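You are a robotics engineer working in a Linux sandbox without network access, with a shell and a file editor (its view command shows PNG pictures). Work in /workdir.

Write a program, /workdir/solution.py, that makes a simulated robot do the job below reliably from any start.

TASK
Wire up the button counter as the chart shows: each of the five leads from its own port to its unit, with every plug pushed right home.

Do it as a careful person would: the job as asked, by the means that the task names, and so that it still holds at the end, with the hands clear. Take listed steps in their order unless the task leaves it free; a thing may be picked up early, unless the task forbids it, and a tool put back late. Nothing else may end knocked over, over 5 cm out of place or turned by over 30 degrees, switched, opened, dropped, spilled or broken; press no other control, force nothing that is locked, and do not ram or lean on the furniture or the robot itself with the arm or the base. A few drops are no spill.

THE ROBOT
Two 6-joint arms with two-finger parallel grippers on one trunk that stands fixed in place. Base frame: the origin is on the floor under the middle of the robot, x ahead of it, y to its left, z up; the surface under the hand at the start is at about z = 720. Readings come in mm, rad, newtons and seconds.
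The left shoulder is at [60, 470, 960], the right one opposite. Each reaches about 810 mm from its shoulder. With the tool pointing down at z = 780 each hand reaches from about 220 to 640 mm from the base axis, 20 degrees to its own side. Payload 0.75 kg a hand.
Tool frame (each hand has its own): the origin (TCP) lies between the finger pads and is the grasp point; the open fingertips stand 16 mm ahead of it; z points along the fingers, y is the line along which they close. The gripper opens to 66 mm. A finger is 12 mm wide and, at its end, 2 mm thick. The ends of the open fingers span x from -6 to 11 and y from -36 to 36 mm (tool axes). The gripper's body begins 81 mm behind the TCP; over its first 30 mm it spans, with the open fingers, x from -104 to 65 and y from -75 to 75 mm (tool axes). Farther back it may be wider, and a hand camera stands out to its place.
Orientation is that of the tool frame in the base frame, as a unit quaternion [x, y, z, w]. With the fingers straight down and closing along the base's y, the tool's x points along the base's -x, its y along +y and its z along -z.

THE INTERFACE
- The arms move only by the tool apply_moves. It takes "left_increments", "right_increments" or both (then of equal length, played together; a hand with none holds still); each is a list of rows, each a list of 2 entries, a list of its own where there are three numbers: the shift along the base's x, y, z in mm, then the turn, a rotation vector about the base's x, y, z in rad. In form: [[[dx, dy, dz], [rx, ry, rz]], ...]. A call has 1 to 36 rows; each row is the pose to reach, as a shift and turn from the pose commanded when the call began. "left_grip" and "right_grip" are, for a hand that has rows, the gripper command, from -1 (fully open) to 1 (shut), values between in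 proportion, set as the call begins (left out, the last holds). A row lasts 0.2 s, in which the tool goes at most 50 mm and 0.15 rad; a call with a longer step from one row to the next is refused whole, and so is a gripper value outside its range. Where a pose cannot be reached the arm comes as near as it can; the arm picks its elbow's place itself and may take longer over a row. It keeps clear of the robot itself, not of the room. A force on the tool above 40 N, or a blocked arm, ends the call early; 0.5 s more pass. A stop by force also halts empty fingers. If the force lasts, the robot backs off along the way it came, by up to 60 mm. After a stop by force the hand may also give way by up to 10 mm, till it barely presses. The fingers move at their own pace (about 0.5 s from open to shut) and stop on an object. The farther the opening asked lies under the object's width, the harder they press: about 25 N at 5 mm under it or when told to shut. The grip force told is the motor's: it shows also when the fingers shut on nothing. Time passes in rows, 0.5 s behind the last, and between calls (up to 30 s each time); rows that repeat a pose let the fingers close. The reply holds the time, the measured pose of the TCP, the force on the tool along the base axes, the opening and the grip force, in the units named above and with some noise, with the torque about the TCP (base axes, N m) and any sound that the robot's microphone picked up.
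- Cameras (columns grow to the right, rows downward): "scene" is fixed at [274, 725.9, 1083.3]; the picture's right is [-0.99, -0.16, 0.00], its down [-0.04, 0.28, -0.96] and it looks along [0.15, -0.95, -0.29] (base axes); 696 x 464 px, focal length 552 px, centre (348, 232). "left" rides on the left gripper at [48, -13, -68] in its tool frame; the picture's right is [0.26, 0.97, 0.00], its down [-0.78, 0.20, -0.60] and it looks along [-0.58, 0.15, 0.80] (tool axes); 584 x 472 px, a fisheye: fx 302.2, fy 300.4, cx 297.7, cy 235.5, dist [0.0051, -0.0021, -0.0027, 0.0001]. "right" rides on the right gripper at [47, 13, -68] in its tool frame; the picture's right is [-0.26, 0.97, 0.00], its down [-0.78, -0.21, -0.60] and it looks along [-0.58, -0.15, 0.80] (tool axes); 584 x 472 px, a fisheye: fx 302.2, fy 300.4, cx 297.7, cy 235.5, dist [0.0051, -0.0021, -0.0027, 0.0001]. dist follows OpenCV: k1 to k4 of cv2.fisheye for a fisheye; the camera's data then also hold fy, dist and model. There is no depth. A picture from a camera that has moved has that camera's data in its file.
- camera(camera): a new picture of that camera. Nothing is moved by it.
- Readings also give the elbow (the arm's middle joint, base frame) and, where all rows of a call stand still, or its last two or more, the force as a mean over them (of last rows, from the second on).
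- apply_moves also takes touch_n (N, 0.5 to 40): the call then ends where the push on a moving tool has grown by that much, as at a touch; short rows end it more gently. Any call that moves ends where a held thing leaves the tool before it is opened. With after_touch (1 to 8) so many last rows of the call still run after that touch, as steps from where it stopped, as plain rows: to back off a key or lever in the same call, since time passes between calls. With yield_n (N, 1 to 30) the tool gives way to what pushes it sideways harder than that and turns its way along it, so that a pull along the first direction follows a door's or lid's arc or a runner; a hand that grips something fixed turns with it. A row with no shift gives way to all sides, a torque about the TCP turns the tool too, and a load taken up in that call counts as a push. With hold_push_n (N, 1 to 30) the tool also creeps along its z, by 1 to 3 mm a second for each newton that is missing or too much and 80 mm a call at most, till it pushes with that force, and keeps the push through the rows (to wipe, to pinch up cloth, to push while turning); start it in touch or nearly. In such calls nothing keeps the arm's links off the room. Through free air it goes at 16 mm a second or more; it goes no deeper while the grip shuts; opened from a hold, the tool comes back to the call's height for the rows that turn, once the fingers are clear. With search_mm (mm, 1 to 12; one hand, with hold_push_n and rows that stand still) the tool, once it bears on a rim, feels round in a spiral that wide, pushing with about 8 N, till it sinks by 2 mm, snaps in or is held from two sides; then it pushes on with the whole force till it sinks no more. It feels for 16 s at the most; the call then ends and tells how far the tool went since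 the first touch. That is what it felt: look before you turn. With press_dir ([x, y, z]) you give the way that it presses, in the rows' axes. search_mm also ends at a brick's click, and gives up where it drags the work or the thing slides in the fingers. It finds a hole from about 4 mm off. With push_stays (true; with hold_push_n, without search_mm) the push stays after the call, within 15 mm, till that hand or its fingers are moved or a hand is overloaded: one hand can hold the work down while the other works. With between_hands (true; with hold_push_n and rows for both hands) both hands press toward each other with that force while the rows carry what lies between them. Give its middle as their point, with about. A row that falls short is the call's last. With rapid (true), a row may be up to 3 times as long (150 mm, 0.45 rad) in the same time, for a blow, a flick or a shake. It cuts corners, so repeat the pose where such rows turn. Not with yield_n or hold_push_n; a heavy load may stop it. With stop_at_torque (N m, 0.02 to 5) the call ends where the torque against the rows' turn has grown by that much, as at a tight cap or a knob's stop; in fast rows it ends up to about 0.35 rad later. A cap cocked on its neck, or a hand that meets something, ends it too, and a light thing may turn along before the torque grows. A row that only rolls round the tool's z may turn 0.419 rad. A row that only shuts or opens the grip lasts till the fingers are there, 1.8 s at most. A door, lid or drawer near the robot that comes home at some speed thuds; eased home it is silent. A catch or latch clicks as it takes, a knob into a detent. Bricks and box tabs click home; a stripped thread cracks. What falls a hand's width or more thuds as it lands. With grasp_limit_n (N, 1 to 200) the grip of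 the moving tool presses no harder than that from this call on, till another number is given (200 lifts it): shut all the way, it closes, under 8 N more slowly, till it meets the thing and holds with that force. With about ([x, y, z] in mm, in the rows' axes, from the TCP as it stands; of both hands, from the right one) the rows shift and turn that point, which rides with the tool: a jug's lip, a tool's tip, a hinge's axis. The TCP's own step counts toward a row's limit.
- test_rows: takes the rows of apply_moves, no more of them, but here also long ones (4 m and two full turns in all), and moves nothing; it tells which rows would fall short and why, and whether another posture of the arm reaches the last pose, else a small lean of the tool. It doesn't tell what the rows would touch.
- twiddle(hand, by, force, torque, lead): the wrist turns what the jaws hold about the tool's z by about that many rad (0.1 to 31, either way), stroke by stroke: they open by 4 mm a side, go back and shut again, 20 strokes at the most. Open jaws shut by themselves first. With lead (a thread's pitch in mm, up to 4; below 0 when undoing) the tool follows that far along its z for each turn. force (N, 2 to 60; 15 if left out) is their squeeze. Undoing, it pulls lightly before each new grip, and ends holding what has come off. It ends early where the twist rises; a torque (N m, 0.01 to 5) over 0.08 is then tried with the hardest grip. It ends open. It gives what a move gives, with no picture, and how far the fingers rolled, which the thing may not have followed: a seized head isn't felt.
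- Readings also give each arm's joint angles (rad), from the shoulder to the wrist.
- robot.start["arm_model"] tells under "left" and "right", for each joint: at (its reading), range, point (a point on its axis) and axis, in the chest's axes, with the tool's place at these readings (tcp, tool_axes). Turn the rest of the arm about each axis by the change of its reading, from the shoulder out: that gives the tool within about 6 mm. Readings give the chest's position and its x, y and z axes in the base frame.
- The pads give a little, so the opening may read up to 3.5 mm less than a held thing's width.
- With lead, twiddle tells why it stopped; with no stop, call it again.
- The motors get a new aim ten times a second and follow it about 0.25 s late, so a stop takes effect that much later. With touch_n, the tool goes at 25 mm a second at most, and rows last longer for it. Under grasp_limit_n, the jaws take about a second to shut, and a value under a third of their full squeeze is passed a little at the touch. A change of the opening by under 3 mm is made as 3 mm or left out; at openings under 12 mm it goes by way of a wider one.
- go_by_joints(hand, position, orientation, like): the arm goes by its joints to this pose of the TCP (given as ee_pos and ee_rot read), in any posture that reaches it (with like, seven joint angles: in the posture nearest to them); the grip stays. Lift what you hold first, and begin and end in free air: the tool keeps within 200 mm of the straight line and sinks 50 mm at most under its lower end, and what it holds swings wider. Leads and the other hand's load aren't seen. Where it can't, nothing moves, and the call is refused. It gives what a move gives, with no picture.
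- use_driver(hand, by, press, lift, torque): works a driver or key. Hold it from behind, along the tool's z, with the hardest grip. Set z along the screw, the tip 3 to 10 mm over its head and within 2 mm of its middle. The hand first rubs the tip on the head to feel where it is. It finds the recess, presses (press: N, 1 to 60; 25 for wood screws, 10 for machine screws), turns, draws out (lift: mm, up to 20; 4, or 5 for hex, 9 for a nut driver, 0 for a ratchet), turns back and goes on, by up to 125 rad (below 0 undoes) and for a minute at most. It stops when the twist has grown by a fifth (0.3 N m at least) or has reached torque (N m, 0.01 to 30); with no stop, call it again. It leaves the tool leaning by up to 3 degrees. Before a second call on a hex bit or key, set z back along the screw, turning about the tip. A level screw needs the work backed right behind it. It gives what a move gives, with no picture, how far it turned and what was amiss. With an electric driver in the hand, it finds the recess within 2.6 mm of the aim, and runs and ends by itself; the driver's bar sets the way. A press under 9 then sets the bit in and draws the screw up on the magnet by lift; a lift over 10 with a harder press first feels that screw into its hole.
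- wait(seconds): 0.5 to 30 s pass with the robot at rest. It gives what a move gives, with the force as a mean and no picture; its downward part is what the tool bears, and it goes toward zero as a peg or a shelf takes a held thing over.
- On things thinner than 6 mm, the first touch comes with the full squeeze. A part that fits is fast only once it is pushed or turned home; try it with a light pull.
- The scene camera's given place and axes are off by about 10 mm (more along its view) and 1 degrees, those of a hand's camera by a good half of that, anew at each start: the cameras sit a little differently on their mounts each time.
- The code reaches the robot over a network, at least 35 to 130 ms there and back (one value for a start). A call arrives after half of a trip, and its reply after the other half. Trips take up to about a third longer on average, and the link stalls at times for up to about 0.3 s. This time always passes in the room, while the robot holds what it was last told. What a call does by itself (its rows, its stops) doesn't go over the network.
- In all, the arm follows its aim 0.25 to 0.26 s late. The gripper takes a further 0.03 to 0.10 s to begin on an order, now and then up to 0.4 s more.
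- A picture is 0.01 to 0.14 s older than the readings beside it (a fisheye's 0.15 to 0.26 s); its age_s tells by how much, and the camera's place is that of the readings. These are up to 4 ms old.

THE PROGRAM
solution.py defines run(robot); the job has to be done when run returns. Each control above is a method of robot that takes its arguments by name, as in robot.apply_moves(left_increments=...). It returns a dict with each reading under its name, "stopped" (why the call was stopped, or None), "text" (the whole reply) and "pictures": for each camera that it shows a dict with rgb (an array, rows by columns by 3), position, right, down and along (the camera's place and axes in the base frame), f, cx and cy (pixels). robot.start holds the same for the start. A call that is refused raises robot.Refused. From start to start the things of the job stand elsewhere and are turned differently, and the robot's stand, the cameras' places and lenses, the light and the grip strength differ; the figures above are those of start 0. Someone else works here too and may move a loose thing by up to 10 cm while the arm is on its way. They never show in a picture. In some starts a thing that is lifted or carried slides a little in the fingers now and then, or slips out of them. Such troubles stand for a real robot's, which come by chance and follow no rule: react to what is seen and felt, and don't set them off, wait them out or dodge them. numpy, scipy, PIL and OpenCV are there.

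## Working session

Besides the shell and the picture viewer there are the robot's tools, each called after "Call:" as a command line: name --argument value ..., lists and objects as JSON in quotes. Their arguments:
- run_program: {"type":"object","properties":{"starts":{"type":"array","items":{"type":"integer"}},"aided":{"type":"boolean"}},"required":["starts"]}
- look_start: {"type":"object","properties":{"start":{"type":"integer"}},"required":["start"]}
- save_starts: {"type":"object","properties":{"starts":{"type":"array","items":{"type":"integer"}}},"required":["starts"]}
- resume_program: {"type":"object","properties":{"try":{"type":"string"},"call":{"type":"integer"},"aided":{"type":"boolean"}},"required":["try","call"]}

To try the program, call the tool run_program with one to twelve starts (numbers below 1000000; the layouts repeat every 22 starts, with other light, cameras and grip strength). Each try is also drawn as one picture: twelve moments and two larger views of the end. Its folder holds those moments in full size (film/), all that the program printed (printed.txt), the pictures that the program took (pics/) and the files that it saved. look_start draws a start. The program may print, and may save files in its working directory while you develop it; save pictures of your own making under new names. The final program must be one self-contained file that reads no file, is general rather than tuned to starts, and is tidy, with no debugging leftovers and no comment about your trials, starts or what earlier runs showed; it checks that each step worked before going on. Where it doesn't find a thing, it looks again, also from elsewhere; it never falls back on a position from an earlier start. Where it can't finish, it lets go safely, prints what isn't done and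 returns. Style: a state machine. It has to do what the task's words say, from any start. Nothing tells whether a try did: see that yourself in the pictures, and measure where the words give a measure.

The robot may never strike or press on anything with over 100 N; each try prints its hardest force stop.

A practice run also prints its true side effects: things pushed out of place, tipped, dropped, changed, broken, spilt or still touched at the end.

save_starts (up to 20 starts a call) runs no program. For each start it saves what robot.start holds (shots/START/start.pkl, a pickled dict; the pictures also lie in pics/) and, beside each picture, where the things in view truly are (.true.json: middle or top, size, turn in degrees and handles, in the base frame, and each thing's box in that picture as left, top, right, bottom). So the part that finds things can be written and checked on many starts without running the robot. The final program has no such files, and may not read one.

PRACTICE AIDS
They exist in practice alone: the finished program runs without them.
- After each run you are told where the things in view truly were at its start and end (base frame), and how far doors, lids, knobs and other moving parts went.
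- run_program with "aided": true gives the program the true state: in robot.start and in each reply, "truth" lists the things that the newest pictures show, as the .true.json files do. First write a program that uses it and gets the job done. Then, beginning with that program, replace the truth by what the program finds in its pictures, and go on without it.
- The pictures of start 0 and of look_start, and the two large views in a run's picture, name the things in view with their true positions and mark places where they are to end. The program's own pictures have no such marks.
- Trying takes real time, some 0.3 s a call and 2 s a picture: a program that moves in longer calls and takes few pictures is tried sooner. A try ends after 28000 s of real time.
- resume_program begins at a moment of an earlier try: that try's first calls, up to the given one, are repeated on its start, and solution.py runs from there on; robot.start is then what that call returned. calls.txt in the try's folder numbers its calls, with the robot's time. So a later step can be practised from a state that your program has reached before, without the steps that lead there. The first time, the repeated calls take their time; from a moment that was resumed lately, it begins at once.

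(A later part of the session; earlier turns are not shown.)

```bash
cd /workdir && cat runs/016_start17/log.txt | cut -c1-190 | head -190
```

```text
   0 calibrate -> survey (array([496.17, -48.16, 765.57]), [6, 6], np.float64(0.23))
  26 survey   -> choose blu(-118,260,88) blu(-116,-110,-90) red(-205,-293,-92) red(-180,236,86) bla(-242,-330,-87) bla(-276,280,93) gre(-132,56,91) gre(-124,-434,-89) yel(-36,139,85) yel(-74
  33 choose   -> inspect ('yellow', [-76.1, -222.9, -40.0, -96.9, 1.0, 0.6], '1.91', 'right', (15, 11, 0, 0, 0.7), 'start key', [-1.2, 0.1, -0.7, -0.9, 1.0])
  33 inspect  -> choose 
  35 choose   -> inspect ('blue', [-118.3, 276.4, -39.9, 88.5, 0.8, -2.2], '1.93', 'left', (15, 18, 0, 0, 0.7), 'light gate', [-1.2, 2.4, -0.5, -1.5, 0.8])
  35 inspect  -> choose 
  38 choose   -> grasp ('blue', [-117.2, 272.9, -40.3, 89.9, 0.2, 0.4], '1.98', 'left', (15, 18, 0, 0, 0.7), 'light gate', [-0.5, -1.1, -0.8, -0.1, 0.2])
  38 grasp    -> present w 11.9 held err [-0.3 -0.9  0.2  0.5 -0.1] roll 0 pads [-17.8   0.    0.4]
  46 present  -> enter w 11.9 held err [-1.2  0.8 -0.4  0.5  0.5] roll 0 pads [-18.7   0.5   0.2]
      F 4 from -2.0 [-0.5 -0.6] to 0.2 [ 0.  -0.1] err [-1.1  0.6 -2.   0.8  3.1] [-7.7  2.5 -0.4]  
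      F 8 from 0.2 [ 0.  -0.1] to 1.0 [ 0.4 -0.8] err [-0.3 -0.  -2.8  0.6  3.1] [-12.1   3.   -0.9]  
      F 9 from 1.0 [ 0.4 -0.8] to 1.0 [ 0.4 -1. ] err [-0.2  1.  -1.9  0.6  3.2] [-11.9   2.4  -0.9]  
      F 0 from 1.0 [ 0.4 -1. ] to 2.7 [ 0.  -1.2] err [-0.6 -0.4 -1.7  0.7  2. ] [-0.4  0.3 -1.8]  
  48 enter    -> present 
  57 present  -> enter w 11.9 held err [ 0.2  0.2 -0.6  0.2  0.3] roll 0 pads [-19.5   0.6  -0.2]
      F 4 from -1.6 [0.5 0.4] to 1.3 [0.6 0.5] err [ 0.  -0.3 -1.   0.2  0.1] [-6.4  1.8  1.8]  
      F 8 from 1.3 [0.6 0.5] to 3.4 [-0.4  0.1] err [ 0.1 -0.3 -0.4 -0.1 -0.2] [-8.2 -0.3 -1.9]  
      F 9 from 3.4 [-0.4  0.1] to 4.6 [-0.3  0.2] err [ 0.3 -0.2 -0.3 -0.3  0. ] [-11.6   2.4  -1.2]  
  59 enter    -> push 
      F 13 from 4.6 [-0.3  0.2] to 8.1 [-0.3  0.6] err [ 0.8 -0.2  0.1 -0.2 -0.4] [-10.9   0.2  -4.4]  
      F 17 from 8.1 [-0.3  0.6] to 9.4 [-0.2  0.1] err [ 0.1  0.4 -0.4  0.7 -0.1] [-20.5   2.1  -1.3]  
      F 21 from 9.4 [-0.2  0.1] to 10.6 [-0.5  0.1] err [ 0.3 -0.4 -0.4 -0.3 -0.1] [-22.6   1.3  -1.7]  
      call 70 miss 2.9 [-20.  195.8  15. ] [-24.6   0.9  -3.2] snap 
      F 25 from 10.6 [-0.5  0.1] to 14.6 [-0.3  1.2] err [ 0.3  0.3  0.7  0.9 -2.6] [-24.6   0.9  -3.2] snap 
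  66 push     -> release 
      gap light gate 0.1 [  0.3 195.    1.    0.    2.    0. ]
  70 release  -> survey 
  75 survey   -> choose blu(-113,-88,-69) red(-205,-293,-92) red(-178,235,86) bla(-242,-330,-87) bla(-276,280,93) gre(-124,-434,-89) gre(-130,55,88) yel(-73,-206,-96) yel(-35,139,84)
  77 choose   -> inspect ('green', [-124.5, -450.0, -38.8, -89.1, -3.9, -0.7], '1.94', 'right', (15, 11, 0, 0, 0.7), 'label printer', [-0.1, -2.5, 1.3, -0.1, -3.9])
  77 inspect  -> choose 
  80 choose   -> grasp ('green', [-124.1, -447.8, -39.7, -89.3, -0.6, -1.3], '2.00', 'right', (15, 11, 0, 0, 0.7), 'label printer', [0.3, -0.3, -0.1, -0.3, -0.6])
  80 grasp    -> present w 16.0 held err [0.9 1.8 0.1 1.  0.3] roll 0 pads [-15.8   0.   -2.8]
  88 present  -> enter w 16.0 held err [-0.7 -0.5 -0.3  0.1  1.8] roll 0 pads [-15.9   0.2  -2.1]
      F 4 from -3.9 [-0.3 -0. ] to 1.6 [0.4 1.1] err [-0.2  0.3  0.5  0.2 -1.9] [-9.1 -1.6  1.4]  
      F 8 from 1.6 [0.4 1.1] to 2.9 [0.4 1.1] err [-0.9  0.3  0.   0.1 -1.2] [-12.9  -0.8   1.2]  
      F 9 from 2.9 [0.4 1.1] to 3.2 [0.5 0.9] err [-0.6  0.4  0.3  0.1 -1.9] [-16.4  -1.4   3.7]  
      F 0 from 3.2 [0.5 0.9] to 3.1 [0.2 1. ] err [-0.7  0.1  0.4  0.1 -1.6] [-6.4 -0.3  3.7]  
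  90 enter    -> present 
 102 present  -> enter w 16.0 held err [-0.2  0.2 -0.8 -0.1  1.7] roll 0 pads [-16.2   0.5  -2. ]
      F 4 from -4.0 [-0.5 -0.3] to 1.9 [-0.6  0.3] err [ 0.1  0.3  0.2  0.1 -1. ] [-7.5 -1.   1.6]  
      F 8 from 1.9 [-0.6  0.3] to 3.4 [-0.2  0.5] err [-0.4 -0.3  0.  -0.   0. ] [-11.8  -0.7   2.1]  
      F 9 from 3.4 [-0.2  0.5] to 4.4 [-0.1  0.4] err [-0.4 -0.2  0.3 -0.2 -0.9] [-15.9  -1.5   2.3]  
      F 0 from 4.4 [-0.1  0.4] to 4.3 [-0.2  0.5] err [-0.5 -0.3  0.4  0.2 -0.6] [-6.  -1.8  3.9]  
 104 enter    -> present 
 113 present  -> enter w 16.0 held err [ 0.1 -0.9 -1.2 -0.2  0.8] roll 0 pads [-16.2   0.5  -1.7]
      F 4 from -2.3 [0.1 0.7] to 1.6 [0.4 1.3] err [-0.2 -0.1  0.7 -0.8 -1.9] [-8.3 -2.2  0.4]  
      F 8 from 1.6 [0.4 1.3] to 2.8 [0.4 1.1] err [ 0.   0.3  0.5  0.1 -1.9] [-12.2  -0.5  -1.3]  
      F 9 from 2.8 [0.4 1.1] to 3.4 [0.1 1. ] err [-0.3 -0.   0.4  0.1 -1.9] [-15.3  -2.4   0.9]  
      F 0 from 3.4 [0.1 1. ] to 3.5 [-0.2  1.1] err [-0.3 -0.7  0.5 -0.9 -1.7] [-7.  -0.5  4.2]  
 115 enter    -> present 
 124 present  -> enter w 16.0 held err [ 0.2 -0.4 -0.6 -0.9  0.8] roll 0 pads [-16.3   0.6  -1.4]
      F 4 from -3.5 [ 0.2 -1.6] to 2.3 [ 0.3 -0.3] err [-0.5  0.2 -0.8  0.  -0. ] [-7.7 -0.6  0.9]  
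      F 8 from 2.3 [ 0.3 -0.3] to 3.7 [ 0.1 -0.2] err [-0.1  0.  -0.7  0.   0.1] [-13.4  -2.1   2.5]  
      F 9 from 3.7 [ 0.1 -0.2] to 4.9 [-0.  -0.2] err [ 0.1 -0.1 -0.7 -0.1  0.3] [-16.2  -2.    1.2]  
 126 enter    -> push 
      F 13 from 4.9 [-0.  -0.2] to 5.1 [ 0.1 -0.3] err [ 0.3 -0.  -0.8 -0.1  0.3] [-19.9  -2.    2.1]  
      F 17 from 5.1 [ 0.1 -0.3] to 7.4 [ 0.3 -0.3] err [-0.4  0.2 -1.3 -0.2  1. ] [-20.   -0.3  -2.1]  
      call 136 miss 1.2 [ -16.5 -267.6   12.6] [-25.1   0.8  -1. ] snap 
      F 21 from 7.4 [ 0.3 -0.3] to 9.5 [ 0.4 -0.3] err [ 0.7  0.3 -0.8 -0.1 -0.1] [-25.1   0.8  -1. ] snap 
 133 push     -> release 
      gap label printer -0.1 [  -0.2 -268.     0.5    0.     0.     0. ]
 136 release  -> survey 
 141 survey   -> choose blu(-120,-71,-71) red(-206,-293,-90) red(-178,235,86) bla(-242,-331,-87) bla(-276,280,93) gre(-129,76,86) yel(-36,138,84) yel(-74,-207,-96)
 143 choose   -> inspect ('yellow', [-76.6, -223.5, -40.2, -96.9, 1.4, 0.4], '1.91', 'right', (15, 11, 0, 0, 0.7), 'start key', [-1.6, -0.5, -1.0, -0.9, 1.4])
 143 inspect  -> choose 
 145 choose   -> inspect ('green', [-128.4, 92.2, -39.7, 86.3, 0.2, -1.0], '1.98', 'right', (15, 18, 0, 0, 0.7), 'PRINT', [-1.5, -1.3, -0.2, -0.7, 0.2])
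 145 inspect  -> choose 
 147 choose   -> grasp ('green', [-127.4, 92.7, -40.1, 86.5, 1.0, -0.4], '1.98', 'right', (15, 18, 0, 0, 0.7), 'PRINT', [-0.5, -0.8, -0.8, -0.5, 1.0])
 147 grasp    -> present w 16.0 held err [ 0.1 -0.6 -0.3 -0.1  0.4] roll 0 pads [-15.3   0.    1.8]
 155 present  -> enter w 16.0 held err [-0.9 -0.7 -0.4 -0.6  0.5] roll 0 pads [-16.1   0.6   1.7]
      F 4 from -3.2 [ 0.2 -0.4] to 0.4 [-0.3  0.4] err [-1.4 -0.8  0.4 -1.  -0.9] [-9.5 -4.3  0.6]  
      F 8 from 0.4 [-0.3  0.4] to 1.9 [-0.5  0.6] err [-0.9 -0.9  0.1 -0.9  0.1] [-11.9  -3.8  -0.3]  
      F 9 from 1.9 [-0.5  0.6] to 2.4 [-0.4  0.5] err [-0.4 -0.9  0.  -1.   0.1] [-16.   -4.9   0.9]  
      F 0 from 2.4 [-0.4  0.5] to 2.3 [-0.6  0.7] err [-0.5 -1.1  0.7 -1.  -0.9] [-5.1 -3.4  0. ]  
 157 enter    -> present 
 169 present  -> enter w 16.0 held err [-0.6 -0.7 -0.8 -0.4  0.4] roll 0 pads [-16.5   0.7   2.1]
      F 4 from -4.2 [ 0.1 -0.4] to 1.5 [-1.   1.2] err [-0.2 -0.4  0.  -1.1 -2.7] [-8.7 -5.1  0.7]  
      F 8 from 1.5 [-1.   1.2] to 3.2 [-0.8  1.3] err [ 0.4 -1.2  1.1 -1.1 -3. ] [-10.8  -1.9   1.1]  
      F 9 from 3.2 [-0.8  1.3] to 3.7 [-0.6  1.3] err [-0.1 -1.1  1.1 -0.9 -2.9] [-16.3  -6.5   2.1]  
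      F 0 from 3.7 [-0.6  1.3] to 3.4 [-0.8  1.4] err [-0.3 -1.2  0.2 -1.  -2.8] [-5.7 -2.7  1.1]  
 171 enter    -> present 
 180 present  -> enter w 16.0 held err [ 0.2 -0.8 -0.4 -0.9  0.4] roll 0 pads [-16.8   0.7   2.4]
      F 4 from -2.9 [-1.3  0.9] to 0.5 [-0.6  2. ] err [ 0.7 -0.6 -1.5 -0.5  0.4] [-8.8 -2.5  1.6]  
      F 8 from 0.5 [-0.6  2. ] to 0.6 [-0.3  1.9] err [ 0.8 -0.3 -0.6 -0.4  0.4] [-13.6  -3.7   2.9]  
      F 9 from 0.6 [-0.3  1.9] to 0.7 [-0.1  1.9] err [ 0.9 -0.1 -0.6 -0.3  0.4] [-17.5  -6.8   2.7]  
      F 0 from 0.7 [-0.1  1.9] to 0.8 [-0.2  1.5] err [ 0.  -0.2 -1.  -0.3  0.3] [-2.9 -1.3  0.6]  
 182 enter    -> present 
 200 present  -> enter w 16.0 held err [ 0.1 -0.7 -0.8 -0.4 -0. ] roll 0 pads [-17.    0.8   2.7]
      F 4 from -2.7 [ 0.2 -1.4] to 1.7 [-1.3 -0.5] err [ 0.9 -0.7 -1.  -1.1  0. ] [-7.5 -2.9  1.4]  
      F 8 from 1.7 [-1.3 -0.5] to 3.4 [-0.8 -0.3] err [ 0.6 -0.2 -0.8 -0.9  0.1] [-14.5  -5.7   1.7]  
      F 9 from 3.4 [-0.8 -0.3] to 4.3 [-0.7 -0.3] err [ 0.5 -0.7 -0.8 -0.1  0.1] [-15.3  -5.8   1.5]  
      F 0 from 4.3 [-0.7 -0.3] to 4.1 [-1.  -0.2] err [ 0.3 -1.  -0.7 -0.3  0.1] [-5.7 -3.7  3.1]  
 202 enter    -> present 
 217 present  -> enter w 16.0 held err [ 0.6 -0.8 -0.7 -1.   0.2] roll 0 pads [-17.2   0.8   2.8]
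      F 4 from -2.5 [1.4 0.1] to 2.5 [-0.4  1.1] err [ 0.7 -0.9 -0.1 -0.9 -3.2] [-7.7 -4.1  1.4]  
      F 8 from 2.5 [-0.4  1.1] to 3.7 [-0.3  1.1] err [ 0.9 -0.8  0.4 -1.  -4.1] [-13.5  -5.3   2.5]  
      F 9 from 3.7 [-0.3  1.1] to 4.5 [-0.5  1.1] err [ 0.8 -0.9  0.3 -0.9 -4. ] [-15.7  -6.1   3.9]  
 219 enter    -> push 
      F 13 from 4.5 [-0.5  1.1] to 5.0 [-0.4  1. ] err [ 1.3 -0.8  0.3 -0.9 -3.9] [-16.7  -2.3   1.9]  
      F 17 from 5.0 [-0.4  1. ] to 5.6 [-0.3  0.9] err [ 0.9 -0.7  0.2 -0.8 -4. ] [-20.2  -2.2   0.9]  
      call 229 miss 0.7 [-23.  -39.8  17.6] [-27.7  -4.5   2.1]  
      F 21 from 5.6 [-0.3  0.9] to 5.8 [-0.2  0.7] err [ 1.1 -0.7 -0.1 -0.7 -3.8] [-27.7  -4.5   2.1]  
      call 230 miss 0.7 [-22.8 -39.5  17.7] [-30.   -4.3  -0.4]  
      F 25 from 5.8 [-0.2  0.7] to 6.0 [-0.1  0.8] err [ 1.3 -0.5  0.1 -0.9 -3.9] [-30.   -4.3  -0.4]  
      call 231 miss 1.2 [-23. -40.  18.] [-2.1 -2.2  4.9]  stopped in row 3 (right hand): the arm was blocked; the commanded pose is now the measured one
      F 29 from 6.0 [-0.1  0.8] to 5.9 [-0.6  1.1] err [ 1.1 -1.   0.4 -0.9 -3.9] [-2.1 -2.2  4.9]   the arm was blocked; the comm
      call 232 miss 14.9 [ -9.6 -41.2  25.8] [ 1.1  1.5 -0.9]  stopped in row 7 (right hand): the arm was blocked; the commanded pose is now the measured one
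      F 33 from 5.9 [-0.6  1.1] to 19.7 [-1.8  9.6] err [13.9 -1.3  9.5  0.4 -4.4] [ 1.1  1.5 -0.9]   the arm was blocked; the comm
 226 push     -> release 
      call 233 miss 6.3 [-14.5 -37.1  25.8] [ 2.9  4.5 -2.3]  
      call 235 miss 8.3 [-43.3 -34.3  86. ] [ 4.8  4.7 -1.4]  
      call 236 miss 6.8 [-52.  -30.4  95.2] [ 4.8  3.6 -1.8]  
      gap PRINT 3.9 [ -3.2 -39.6   0.8  -2.   -1.   -0. ]
 232 release  -> <lambda> 
      call 238 miss 10.2 [-48.9 -34.   65.6] [-3.9 -4.7  0.1]  
 237 reseat   -> push 
      F 13 from 6.1 [ 1.6 -0.1] to 6.4 [ 1.5 -0.2] err [ 0.6  1.4 -1.1  1.7  1.1] [-15.9  -3.7  -2.6]  
      F 17 from 6.4 [ 1.5 -0.2] to 6.6 [ 1.4 -0.3] err [ 0.8  1.3 -1.2  1.5  1.2] [-20.1  -3.6  -2.4]  
      call 244 miss 2.2 [-21.7 -39.1  12.9] [-20.5  -3.1  -5.9] snap 
      F 21 from 6.6 [ 1.4 -0.3] to 9.4 [0.7 0.9] err [0.6 1.1 0.4 0.4 0.1] [-20.5  -3.1  -5.9] snap 
 241 push     -> release 
      gap PRINT 0.6 [ -0.2 -40.3   0.2  -1.    1.    0. ]
 244 release  -> survey 
 249 survey   -> choose blu(-120,-71,-71)! red(-206,-293,-90) red(-178,235,86) bla(-242,-331,-87) bla(-276,280,93) yel(-73,-207,-96) yel(-36,138,84)
 249 choose   -> inspect ('red', [-177.1, 250.9, -39.8, 86.7, 1.3, -1.0], '1.94', 'left', (15, 11, 0, 0, 0.7), 'bowl feeder', [0.4, 0.9, -1.0, -0.3, 1.3])
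 249 inspect  -> choose 
 252 choose   -> grasp ('red', [-177.3, 250.3, -40.1, 87.1, -0.3, 2.1], '1.98', 'left', (15, 11, 0, 0, 0.7), 'bowl feeder', [-0.0, 0.3, -0.5, 0.1, -0.3])
 252 grasp    -> present w 11.9 held err [-0.4  0.6 -0.3  0.3 -0.1] roll 0 pads [-17.    0.   -1.6]
 260 present  -> enter w 12.1 held err [ 0.1  0.7 -0.6  0.4  1. ] roll 0 pads [-17.6   0.9  -1.6]
      F 4 from -3.0 [-0.1  0.2] to 2.2 [0.4 1.3] err [-0.1  0.2  0.2 -0.   0.7] [-6.5  0.8  1.6]  
      F 8 from 2.2 [0.4 1.3] to 8.6 [0.2 2.9] err [ 0.4  0.   2.   0.3 -1.9] [-5.9 -0.5 -3.4]  
 262 enter    -> push 
      F 13 from 8.6 [0.2 2.9] to 12.0 [0.4 3.8] err [ 0.7  0.9  3.2  1.1 -3.6] [-16.8   2.   -1.9]  
      F 17 from 12.0 [0.4 3.8] to 12.3 [0.4 3.6] err [ 1.   0.8  3.   1.1 -3.2] [-24.8   1.9  -1.6]  
      call 274 miss 1.0 [-35.2 346.3  16.1] [-30.6   2.5   0.9]  
      F 21 from 12.3 [0.4 3.6] to 12.5 [0.3 3.5] err [ 1.2  0.7  2.9  1.  -3.2] [-30.6   2.5   0.9]  
      call 275 miss 0.9 [-35.  346.3  16.1] [-32.2   1.8  -0.5]  
      F 25 from 12.5 [0.3 3.5] to 12.7 [0.5 3.4] err [ 0.5  0.9  2.8  1.2 -3.1] [-32.2   1.8  -0.5]  
      call 276 miss 0.8 [-34.5 346.4  16. ] [-35.1   2.4  -2.8]  
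      F 29 from 12.7 [0.5 3.4] to 13.2 [0.4 3.4] err [ 0.9  0.8  2.8  1.  -3.2] [-35.1   2.4  -2.8]  
      call 277 miss 1.2 [-32.6 346.3  16.4] [-37.6   1.3  -3.8]  
      F 33 from 13.2 [0.4 3.4] to 15.2 [0.3 4.1] err [ 2.9  0.7  3.5  1.  -3.5] [-37.6   1.3  -3.8]  
      call 278 miss 1.1 [-31.2 346.3  16.6] [1.9 0.5 0. ]  stopped in row 3 (left hand): the force on the tool passed its limit at 40 N (the readings are from after the stop); the commanded 
      F 35 from 15.2 [0.3 4.1] to 16.6 [0.2 4.4] err [ 4.3  0.6  4.8  0.8 -3.6] [1.9 0.5 0. ]  the force on the tool passed i
      call 279 miss 1.0 [-30.1 345.9  16.6] [0.8 0.3 0. ]  stopped in row 5 (left hand): the force on the tool passed its limit at 40 N (the readings are from after the stop); the commanded 
      F 35 from 16.6 [0.2 4.4] to 17.7 [0.  4.6] err [ 4.5 -0.2  4.4  0.1 -2.9] [0.8 0.3 0. ]  the force on the tool passed i
 271 push     -> release 
      call 282 miss 9.7 [-37.8 345.3  84.8] [ 3.9 -1.4 -1.3]  
      gap bowl feeder 17.1 [-16.7 345.   -0.4   0.   -1.    0. ]
 279 release  -> <lambda> 
      call 285 miss 6.5 [-47.4 342.9  67.7] [-2.4  2.2  1.3]  
 284 reseat   -> push 
      F 13 from 13.2 [ 0.6 -0.4] to 18.7 [1.7 2.1] err [ 0.4  1.5  2.2  0.2 -1.8] [-9.1  0.3 -4.7]  
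      F 17 from 18.7 [1.7 2.1] to 19.1 [1.6 2.1] err [ 0.8  1.4  1.2  0.2 -1.5] [-22.    1.3  -4.2]  
      call 291 miss 2.3 [-30.1 345.9  14.5] [-26.8   3.6  -2.5]  
      F 21 from 19.1 [1.6 2.1] to 19.8 [1.3 2.3] err [ 0.5  1.1  1.4  0.3 -1.5] [-26.8   3.6  -2.5]  
      call 292 miss 2.3 [-29.3 346.   14.4] [-29.4   3.6  -4.8]  
      F 25 from 19.8 [1.3 2.3] to 20.6 [1.4 2.2] err [ 0.3  1.2  1.3  0.3 -1.5] [-29.4   3.6  -4.8]  
      call 293 miss 2.3 [-28.2 345.7  14.5] [-32.7   2.5  -5.6]  
      F 29 from 20.6 [1.4 2.2] to 21.7 [0.9 2.3] err [ 0.4  0.7  1.4  0.2 -1.5] [-32.7   2.5  -5.6]  
      call 294 miss 3.0 [-25.7 345.9  14.8] [-34.3   2.1  -8.3]  
      F 33 from 21.7 [0.9 2.3] to 24.3 [1.2 2.9] err [ 1.   1.   2.   0.3 -1.9] [-34.3   2.1  -8.3]  
      call 295 miss 22.0 [ -6.  346.5  24. ] [-27.5  -0.7  -6.2] snap 
      F 35 from 24.3 [1.2 2.9] to 44.5 [ 1.8 14.3] err [14.2  1.6 14.4  0.5 -4.4] [-27.5  -0.7  -6.2] snap 
 288 push     -> release 
      gap bowl feeder -0.5 [  0.3 345.    0.5   0.    0.    0. ]
 295 release  -> survey 
 300 survey   -> choose blu(-155,-88,-92) red(-215,-79,-87) bla(-242,-331,-87) bla(-275,278,93) yel(-73,-207,-96) yel(-35,138,83)
 304 choose   -> inspect ('black', [-242.2, -346.9, -40.6, -87.6, 1.6, -2.0], '1.98', 'right', (15, 18, 0, 0, 0.7), 'battery', [-1.5, -1.9, -1.3, -0.6, 1.6])
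 304 inspect  -> choose 
 307 choose   -> grasp ('black', [-241.3, -345.9, -40.2, -87.4, -0.3, -1.8], '1.93', 'right', (15, 18, 0, 0, 0.7), 'battery', [-0.5, -0.9, -0.6, -0.4, -0.3])
      call 311 miss 8.5 [-245.4 -318.1    3.5] [0.1 0.9 1.7]  
      call 312 miss 20.1 [-245.5 -318.2    3.5] [0.  0.7 1.3]  
      call 313 miss 29.8 [-245.6 -318.3    3.4] [0.2 1.9 2.7]  
 307 grasp    -> choose w 33.0 held err [-1.9 27.3 92.8 -0.3 -5.3] roll 0 pads [-19.7   0.   -1.6]
 315 choose   -> inspect ('blue', [-155.9, -104.2, -40.5, -92.3, 2.0, 0.6], '1.90', 'right', (15, 26, 0, 0, 0.7), 'GATE', [-1.8, 1.8, -1.0, -0.3, 1.0])
 315 inspect  -> choose 
 317 choose   -> grasp ('blue', [-155.3, -106.9, -40.2, -92.2, 0.6, -2.6], '1.96', 'right', (15, 26, 0, 0, 0.7), 'GATE', [-1.2, -0.9, -0.4, -0.2, -0.4])
 317 grasp    -> present w 11.9 held err [-0.3 -2.  -0.   0.3 -0.6] roll 0 pads [-17.2   0.   -0.5]
 325 present  -> enter w 12.1 held err [ 0.7 -0.  -1.3 -0.4 -0.7] roll 15 pads [-16.4   0.9   0.7]
      F 4 from -2.5 [ 0.3 -0.1] to 2.3 [-1.3 -0.1] err [ 1.  -0.3 -1.1 -0.2 -1. ] [-8.3 -5.1  0.3]  
      F 8 from 2.3 [-1.3 -0.1] to 4.0 [-0.6 -0.4] err [ 1.7 -0.1 -1.4 -0.9 -1. ] [-8.6 -2.6 -3.2]  
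      F 9 from 4.0 [-0.6 -0.4] to 6.3 [-0.5 -0.5] err [ 1.   0.  -1.5 -1.1 -1.1] [-7.8  0.4 -1.9]  
 327 enter    -> push 
      F 13 from 6.3 [-0.5 -0.5] to 9.5 [-0.5 -0.5] err [ 1.2  0.  -0.6 -0.8 -1.1] [-15.   -4.   -1.2]  
      F 17 from 9.5 [-0.5 -0.5] to 10.8 [-0.5 -0.5] err [ 1.5  0.1 -1.5 -1.2 -1.1] [-17.   -0.1  -1.3]  
      call 337 miss 1.0 [-23.1  76.1  13.8] [-2.1 -2.7  1.3]  stopped in row 3 (right hand): the arm was blocked; the commanded pose is now the measured one
      F 21 from 10.8 [-0.5 -0.5] to 10.8 [-0.8 -0.3] err [ 1.5 -0.3 -1.4 -0.9 -1.1] [-2.1 -2.7  1.3]   the arm was blocked; the comm
      call 338 miss 1.0 [-23.   76.4  14.2] [-2.3 -4.   2.2]  stopped in row 7 (right hand): the arm was blocked; the commanded pose is now the measured one
      F 25 from 10.8 [-0.8 -0.3] to 11.0 [-0.8 -0.1] err [ 0.7 -0.8 -0.6 -0.5 -1.8] [-2.3 -4.   2.2]   the arm was blocked; the comm
```

```bash
cd /workdir && tail -n +191 runs/016_start17/log.txt | grep -v "^      F" | sed 's/the commanded pose.*//' | cut -c1-175 | head -90; grep -c . runs/016_start17/log.txt; tail -1 runs/016_start17/log.txt
```

```text
      call 339 miss 1.0 [-22.7  76.6  14.3] [-2.9 -3.9  2.5]  stopped in row 7 (right hand): the arm was blocked; 
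      call 340 miss 1.1 [-22.6  76.9  14.4] [-3.3 -3.9  1.2]  stopped in row 7 (right hand): the arm was blocked; 
      call 341 miss 1.3 [-22.6  76.9  14.5] [-2.6 -3.6  1.4]  stopped in row 7 (right hand): the arm was blocked; 
      call 342 miss 1.2 [-22.5  76.9  14.4] [-2.  -3.1 -0.2]  stopped in row 7 (right hand): the arm was blocked; 
 334 push     -> release 
      call 345 miss 13.5 [-41.9  68.3  82.5] [ 4.6  6.1 -1.5]  
      gap GATE 4.4 [-3.7 79.8  0.3 -1.   1.   0. ]
 342 release  -> <lambda> 
      call 348 miss 10.1 [-48.7  66.5  64.7] [-2.2 -3.9  1.4]  
 347 reseat   -> push 
      call 354 miss 1.2 [-27.4  77.6  11.8] [-2.8 -3.6  1.9]  stopped in row 3 (right hand): the arm was blocked; 
      call 355 miss 1.4 [-26.1  77.4  12.8] [-1.6 -3.1 -1.2]  stopped in row 7 (right hand): the arm was blocked; 
      call 356 miss 1.6 [-25.9  77.4  12.8] [-3.1 -4.3  1.8]  stopped in row 7 (right hand): the arm was blocked; 
      call 357 miss 1.6 [-25.8  77.4  12.9] [-2.5 -4.   1.8]  stopped in row 7 (right hand): the arm was blocked; 
      call 358 miss 1.8 [-25.8  77.4  13. ] [-2.9 -3.9  2.1]  stopped in row 7 (right hand): the arm was blocked; 
      call 359 miss 1.8 [-25.8  77.5  13. ] [-2.3 -3.   0.8]  stopped in row 7 (right hand): the arm was blocked; 
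 351 push     -> release 
      call 361 miss 6.0 [-23.9  80.8  17.8] [-0.7  0.6 -3.3]  
      call 362 miss 12.4 [-45.5  69.6  80.5] [ 5.8  7.  -2.3]  
      gap GATE 2.0 [-2.7 79.8  1.  -1.   2.  -0. ]
 359 release  -> <lambda> 
      call 365 miss 9.3 [-45.7  65.8  63.9] [-5.  -5.1  1.6]  
 364 reseat   -> push 
      call 371 miss 0.7 [-23.6  77.3  11.4] [-1.4 -3.1  1.3] snap stopped in row 3 (right hand): the arm was blocked; 
 368 push     -> release 
      call 374 miss 14.0 [-43.3  70.3  80.1] [ 4.8  5.3 -2.2]  
      gap GATE 0.9 [-1.7 79.8  1.  -1.   2.  -0. ]
 371 release  -> survey 
 376 survey   -> choose red(-214,-82,-88) bla(-241,-330,-87) bla(-275,278,93) yel(-73,-207,-96) yel(-35,138,83)
 376 choose   -> inspect ('red', [-213.7, -98.1, -39.9, -88.2, 0.5, -1.8], '1.94', 'right', (15, 18, 0, 0, 0.7), 'FEEDER', [-1.3, -0.1, -0.7, -0.2, 0.5])
      call 377 miss 8.4 [-214.3  -51.2   68.9] [1.2 0.3 1.4]  
 376 inspect  -> choose 
 378 choose   -> grasp ('red', [-213.6, -98.3, -39.8, -88.1, -0.7, -2.6], '1.98', 'right', (15, 18, 0, 0, 0.7), 'FEEDER', [-1.1, -0.3, 0.0, -0.1, -0.7])
 378 grasp    -> present w 12.1 held err [ 0.8  0.1  0.3  0.3 -0.1] roll 15 pads [-17.3   0.   -0.3]
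 386 present  -> enter w 11.9 held err [ 0.2 -0.1 -0.2 -0.5 -0.4] roll 15 pads [-16.9   0.7   0.7]
 388 enter    -> push 
      call 396 miss 1.0 [-37.8  35.5  17.2] [-26.   -7.4   0.7]  
      call 397 miss 1.3 [-37.9  35.2  17.3] [-2.6 -2.5  2.2]  stopped in row 3 (right hand): the arm was blocked; 
      call 398 miss 1.1 [-37.7  35.4  17.3] [-2.6 -2.5  0.9]  stopped in row 6 (right hand): the arm was blocked; 
      call 399 miss 1.2 [-37.8  35.5  17.2] [-2.7 -3.3  0.6]  stopped in row 7 (right hand): the arm was blocked; 
      call 400 miss 1.1 [-37.6  35.7  17.1] [-2.4 -2.5  1.3]  stopped in row 7 (right hand): the arm was blocked; 
      call 401 miss 1.0 [-37.3  35.7  17.1] [-2.5 -2.4  0.6]  stopped in row 7 (right hand): the arm was blocked; 
      call 402 miss 1.3 [-37.   36.1  16.8] [-1.4 -2.4  1.4]  stopped in row 7 (right hand): the arm was blocked; 
 394 push     -> release 
      call 405 miss 11.7 [-48.5  26.3  86. ] [ 5.4  5.5 -2.9]  
      gap FEEDER 20.6 [-19.7  40.   -0.4   0.   -1.    0. ]
 402 release  -> <lambda> 
      call 408 miss 8.1 [-56.7  24.6  66.1] [ 0.  -1.2  1.5]  
 407 reseat   -> push 
      call 412 miss 6.6 [-33.6  36.7  14.6] [-11.7   0.2  -5.1]  
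      call 413 miss 2.9 [-33.   37.1  15.1] [-25.3  -7.4  -1.6]  
      call 414 miss 2.5 [-31.   37.2  14.5] [-25.1  -4.   -2.7]  
      call 415 miss 2.4 [-30.6  37.   14.4] [-0.1 -1.1  2.2]  stopped in row 3 (right hand): the arm was blocked; 
      call 416 miss 2.5 [-30.5  37.   14.4] [-1.8 -3.8  2.1]  stopped in row 7 (right hand): the arm was blocked; 
      call 417 miss 2.4 [-30.4  37.1  14.4] [-2.6 -4.2  1.5]  stopped in row 8 (right hand): the arm was blocked; 
      call 418 miss 2.4 [-30.1  37.   14.4] [-1.6 -2.6  1.2]  stopped in row 7 (right hand): the arm was blocked; 
      call 419 miss 2.5 [-30.   37.1  14.5] [-2.8 -3.   2.1]  stopped in row 7 (right hand): the arm was blocked; 
 411 push     -> release 
      call 421 miss 7.2 [-27.6  40.2  20.7] [-0.3  0.  -2.2]  
      call 422 miss 14.1 [-40.7  29.1  87.8] [ 5.3  5.7 -1.6]  
      gap FEEDER 10.0 [-9.7 39.9  0.4 -1.   1.   0. ]
 419 release  -> <lambda> 
      call 425 miss 8.6 [-46.3  25.7  66.6] [-0.6 -0.2  1.8]  
 424 reseat   -> push 
      call 432 miss 1.2 [-29.9  37.2  12.7] [-2.4 -1.2  1.6]  stopped in row 3 (right hand): the arm was blocked; 
      call 433 miss 1.0 [-29.8  37.3  12.8] [-2.9 -2.5  2.6]  stopped in row 7 (right hand): the arm was blocked; 
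      call 434 miss 1.1 [-29.8  37.4  12.8] [-2.6 -3.1  1.6]  stopped in row 7 (right hand): the arm was blocked; 
      call 435 miss 1.1 [-29.7  37.5  12.8] [-0.8 -2.5  2.2]  stopped in row 7 (right hand): the arm was blocked; 
      call 436 miss 1.1 [-29.7  37.5  12.8] [-2.7 -2.7  2.5]  stopped in row 7 (right hand): the arm was blocked; 
 428 push     -> release 
      call 439 miss 11.4 [-41.3  28.2  81.8] [ 5.6  4.7 -1.6]  
      gap FEEDER 9.6 [-9.7 39.9  0.4 -1.   1.   0. ]
 436 release  -> <lambda> 
      call 442 miss 7.8 [-45.   24.8  65.8] [0.6 0.3 1.4]  
 441 reseat   -> push 
      call 448 miss 1.3 [-29.4  38.   11.6] [-0.9 -2.4  0. ]  stopped in row 3 (right hand): the arm was blocked; 
      call 449 miss 1.0 [-29.3  37.9  11.7] [-2.4 -2.5  0.8]  stopped in row 6 (right hand): the arm was blocked; 
      call 450 miss 0.9 [-29.2  37.9  11.7] [-2.9 -2.4  2.2]  stopped in row 7 (right hand): the arm was blocked; 
      call 451 miss 0.9 [-29.1  37.9  11.8] [-2.2 -3.3  2.7]  stopped in row 8 (right hand): the arm was blocked; 
      call 452 miss 0.9 [-29.   37.9  11.8] [-1.6 -2.4  2.5]  stopped in row 7 (right hand): the arm was blocked; 
      call 453 miss 0.9 [-28.9  37.9  11.9] [-2.1 -2.2  1.7]  stopped in row 7 (right hand): the arm was blocked; 
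 445 push     -> release 
      call 456 miss 15.2 [-39.8  29.3  84.3] [ 4.2  4.9 -1.3]  
      gap FEEDER 9.4 [-9.7 39.9  0.4 -1.   1.   0. ]
 453 release  -> <lambda> 
      call 459 miss 6.8 [-45.9  24.   64.8] [-1.9 -2.2  1.3]  
 458 reseat   -> push 
      call 466 miss 0.7 [-28.8  37.1  12.3] [-1.3 -2.9  2. ]  stopped in row 3 (right hand): the arm was blocked; 
      call 467 miss 1.0 [-28.8  37.1  12.4] [-2.3 -3.5  1.7]  stopped in row 7 (right hand): the arm was blocked; 
      call 468 miss 0.8 [-28.7  37.3  12.3] [-2.3 -2.5  0.8]  stopped in row 7 (right hand): the arm was blocked; 
759
END calls 1144 cpu 98 grasps 60 missing ['POWER', 'battery', 'START']
```

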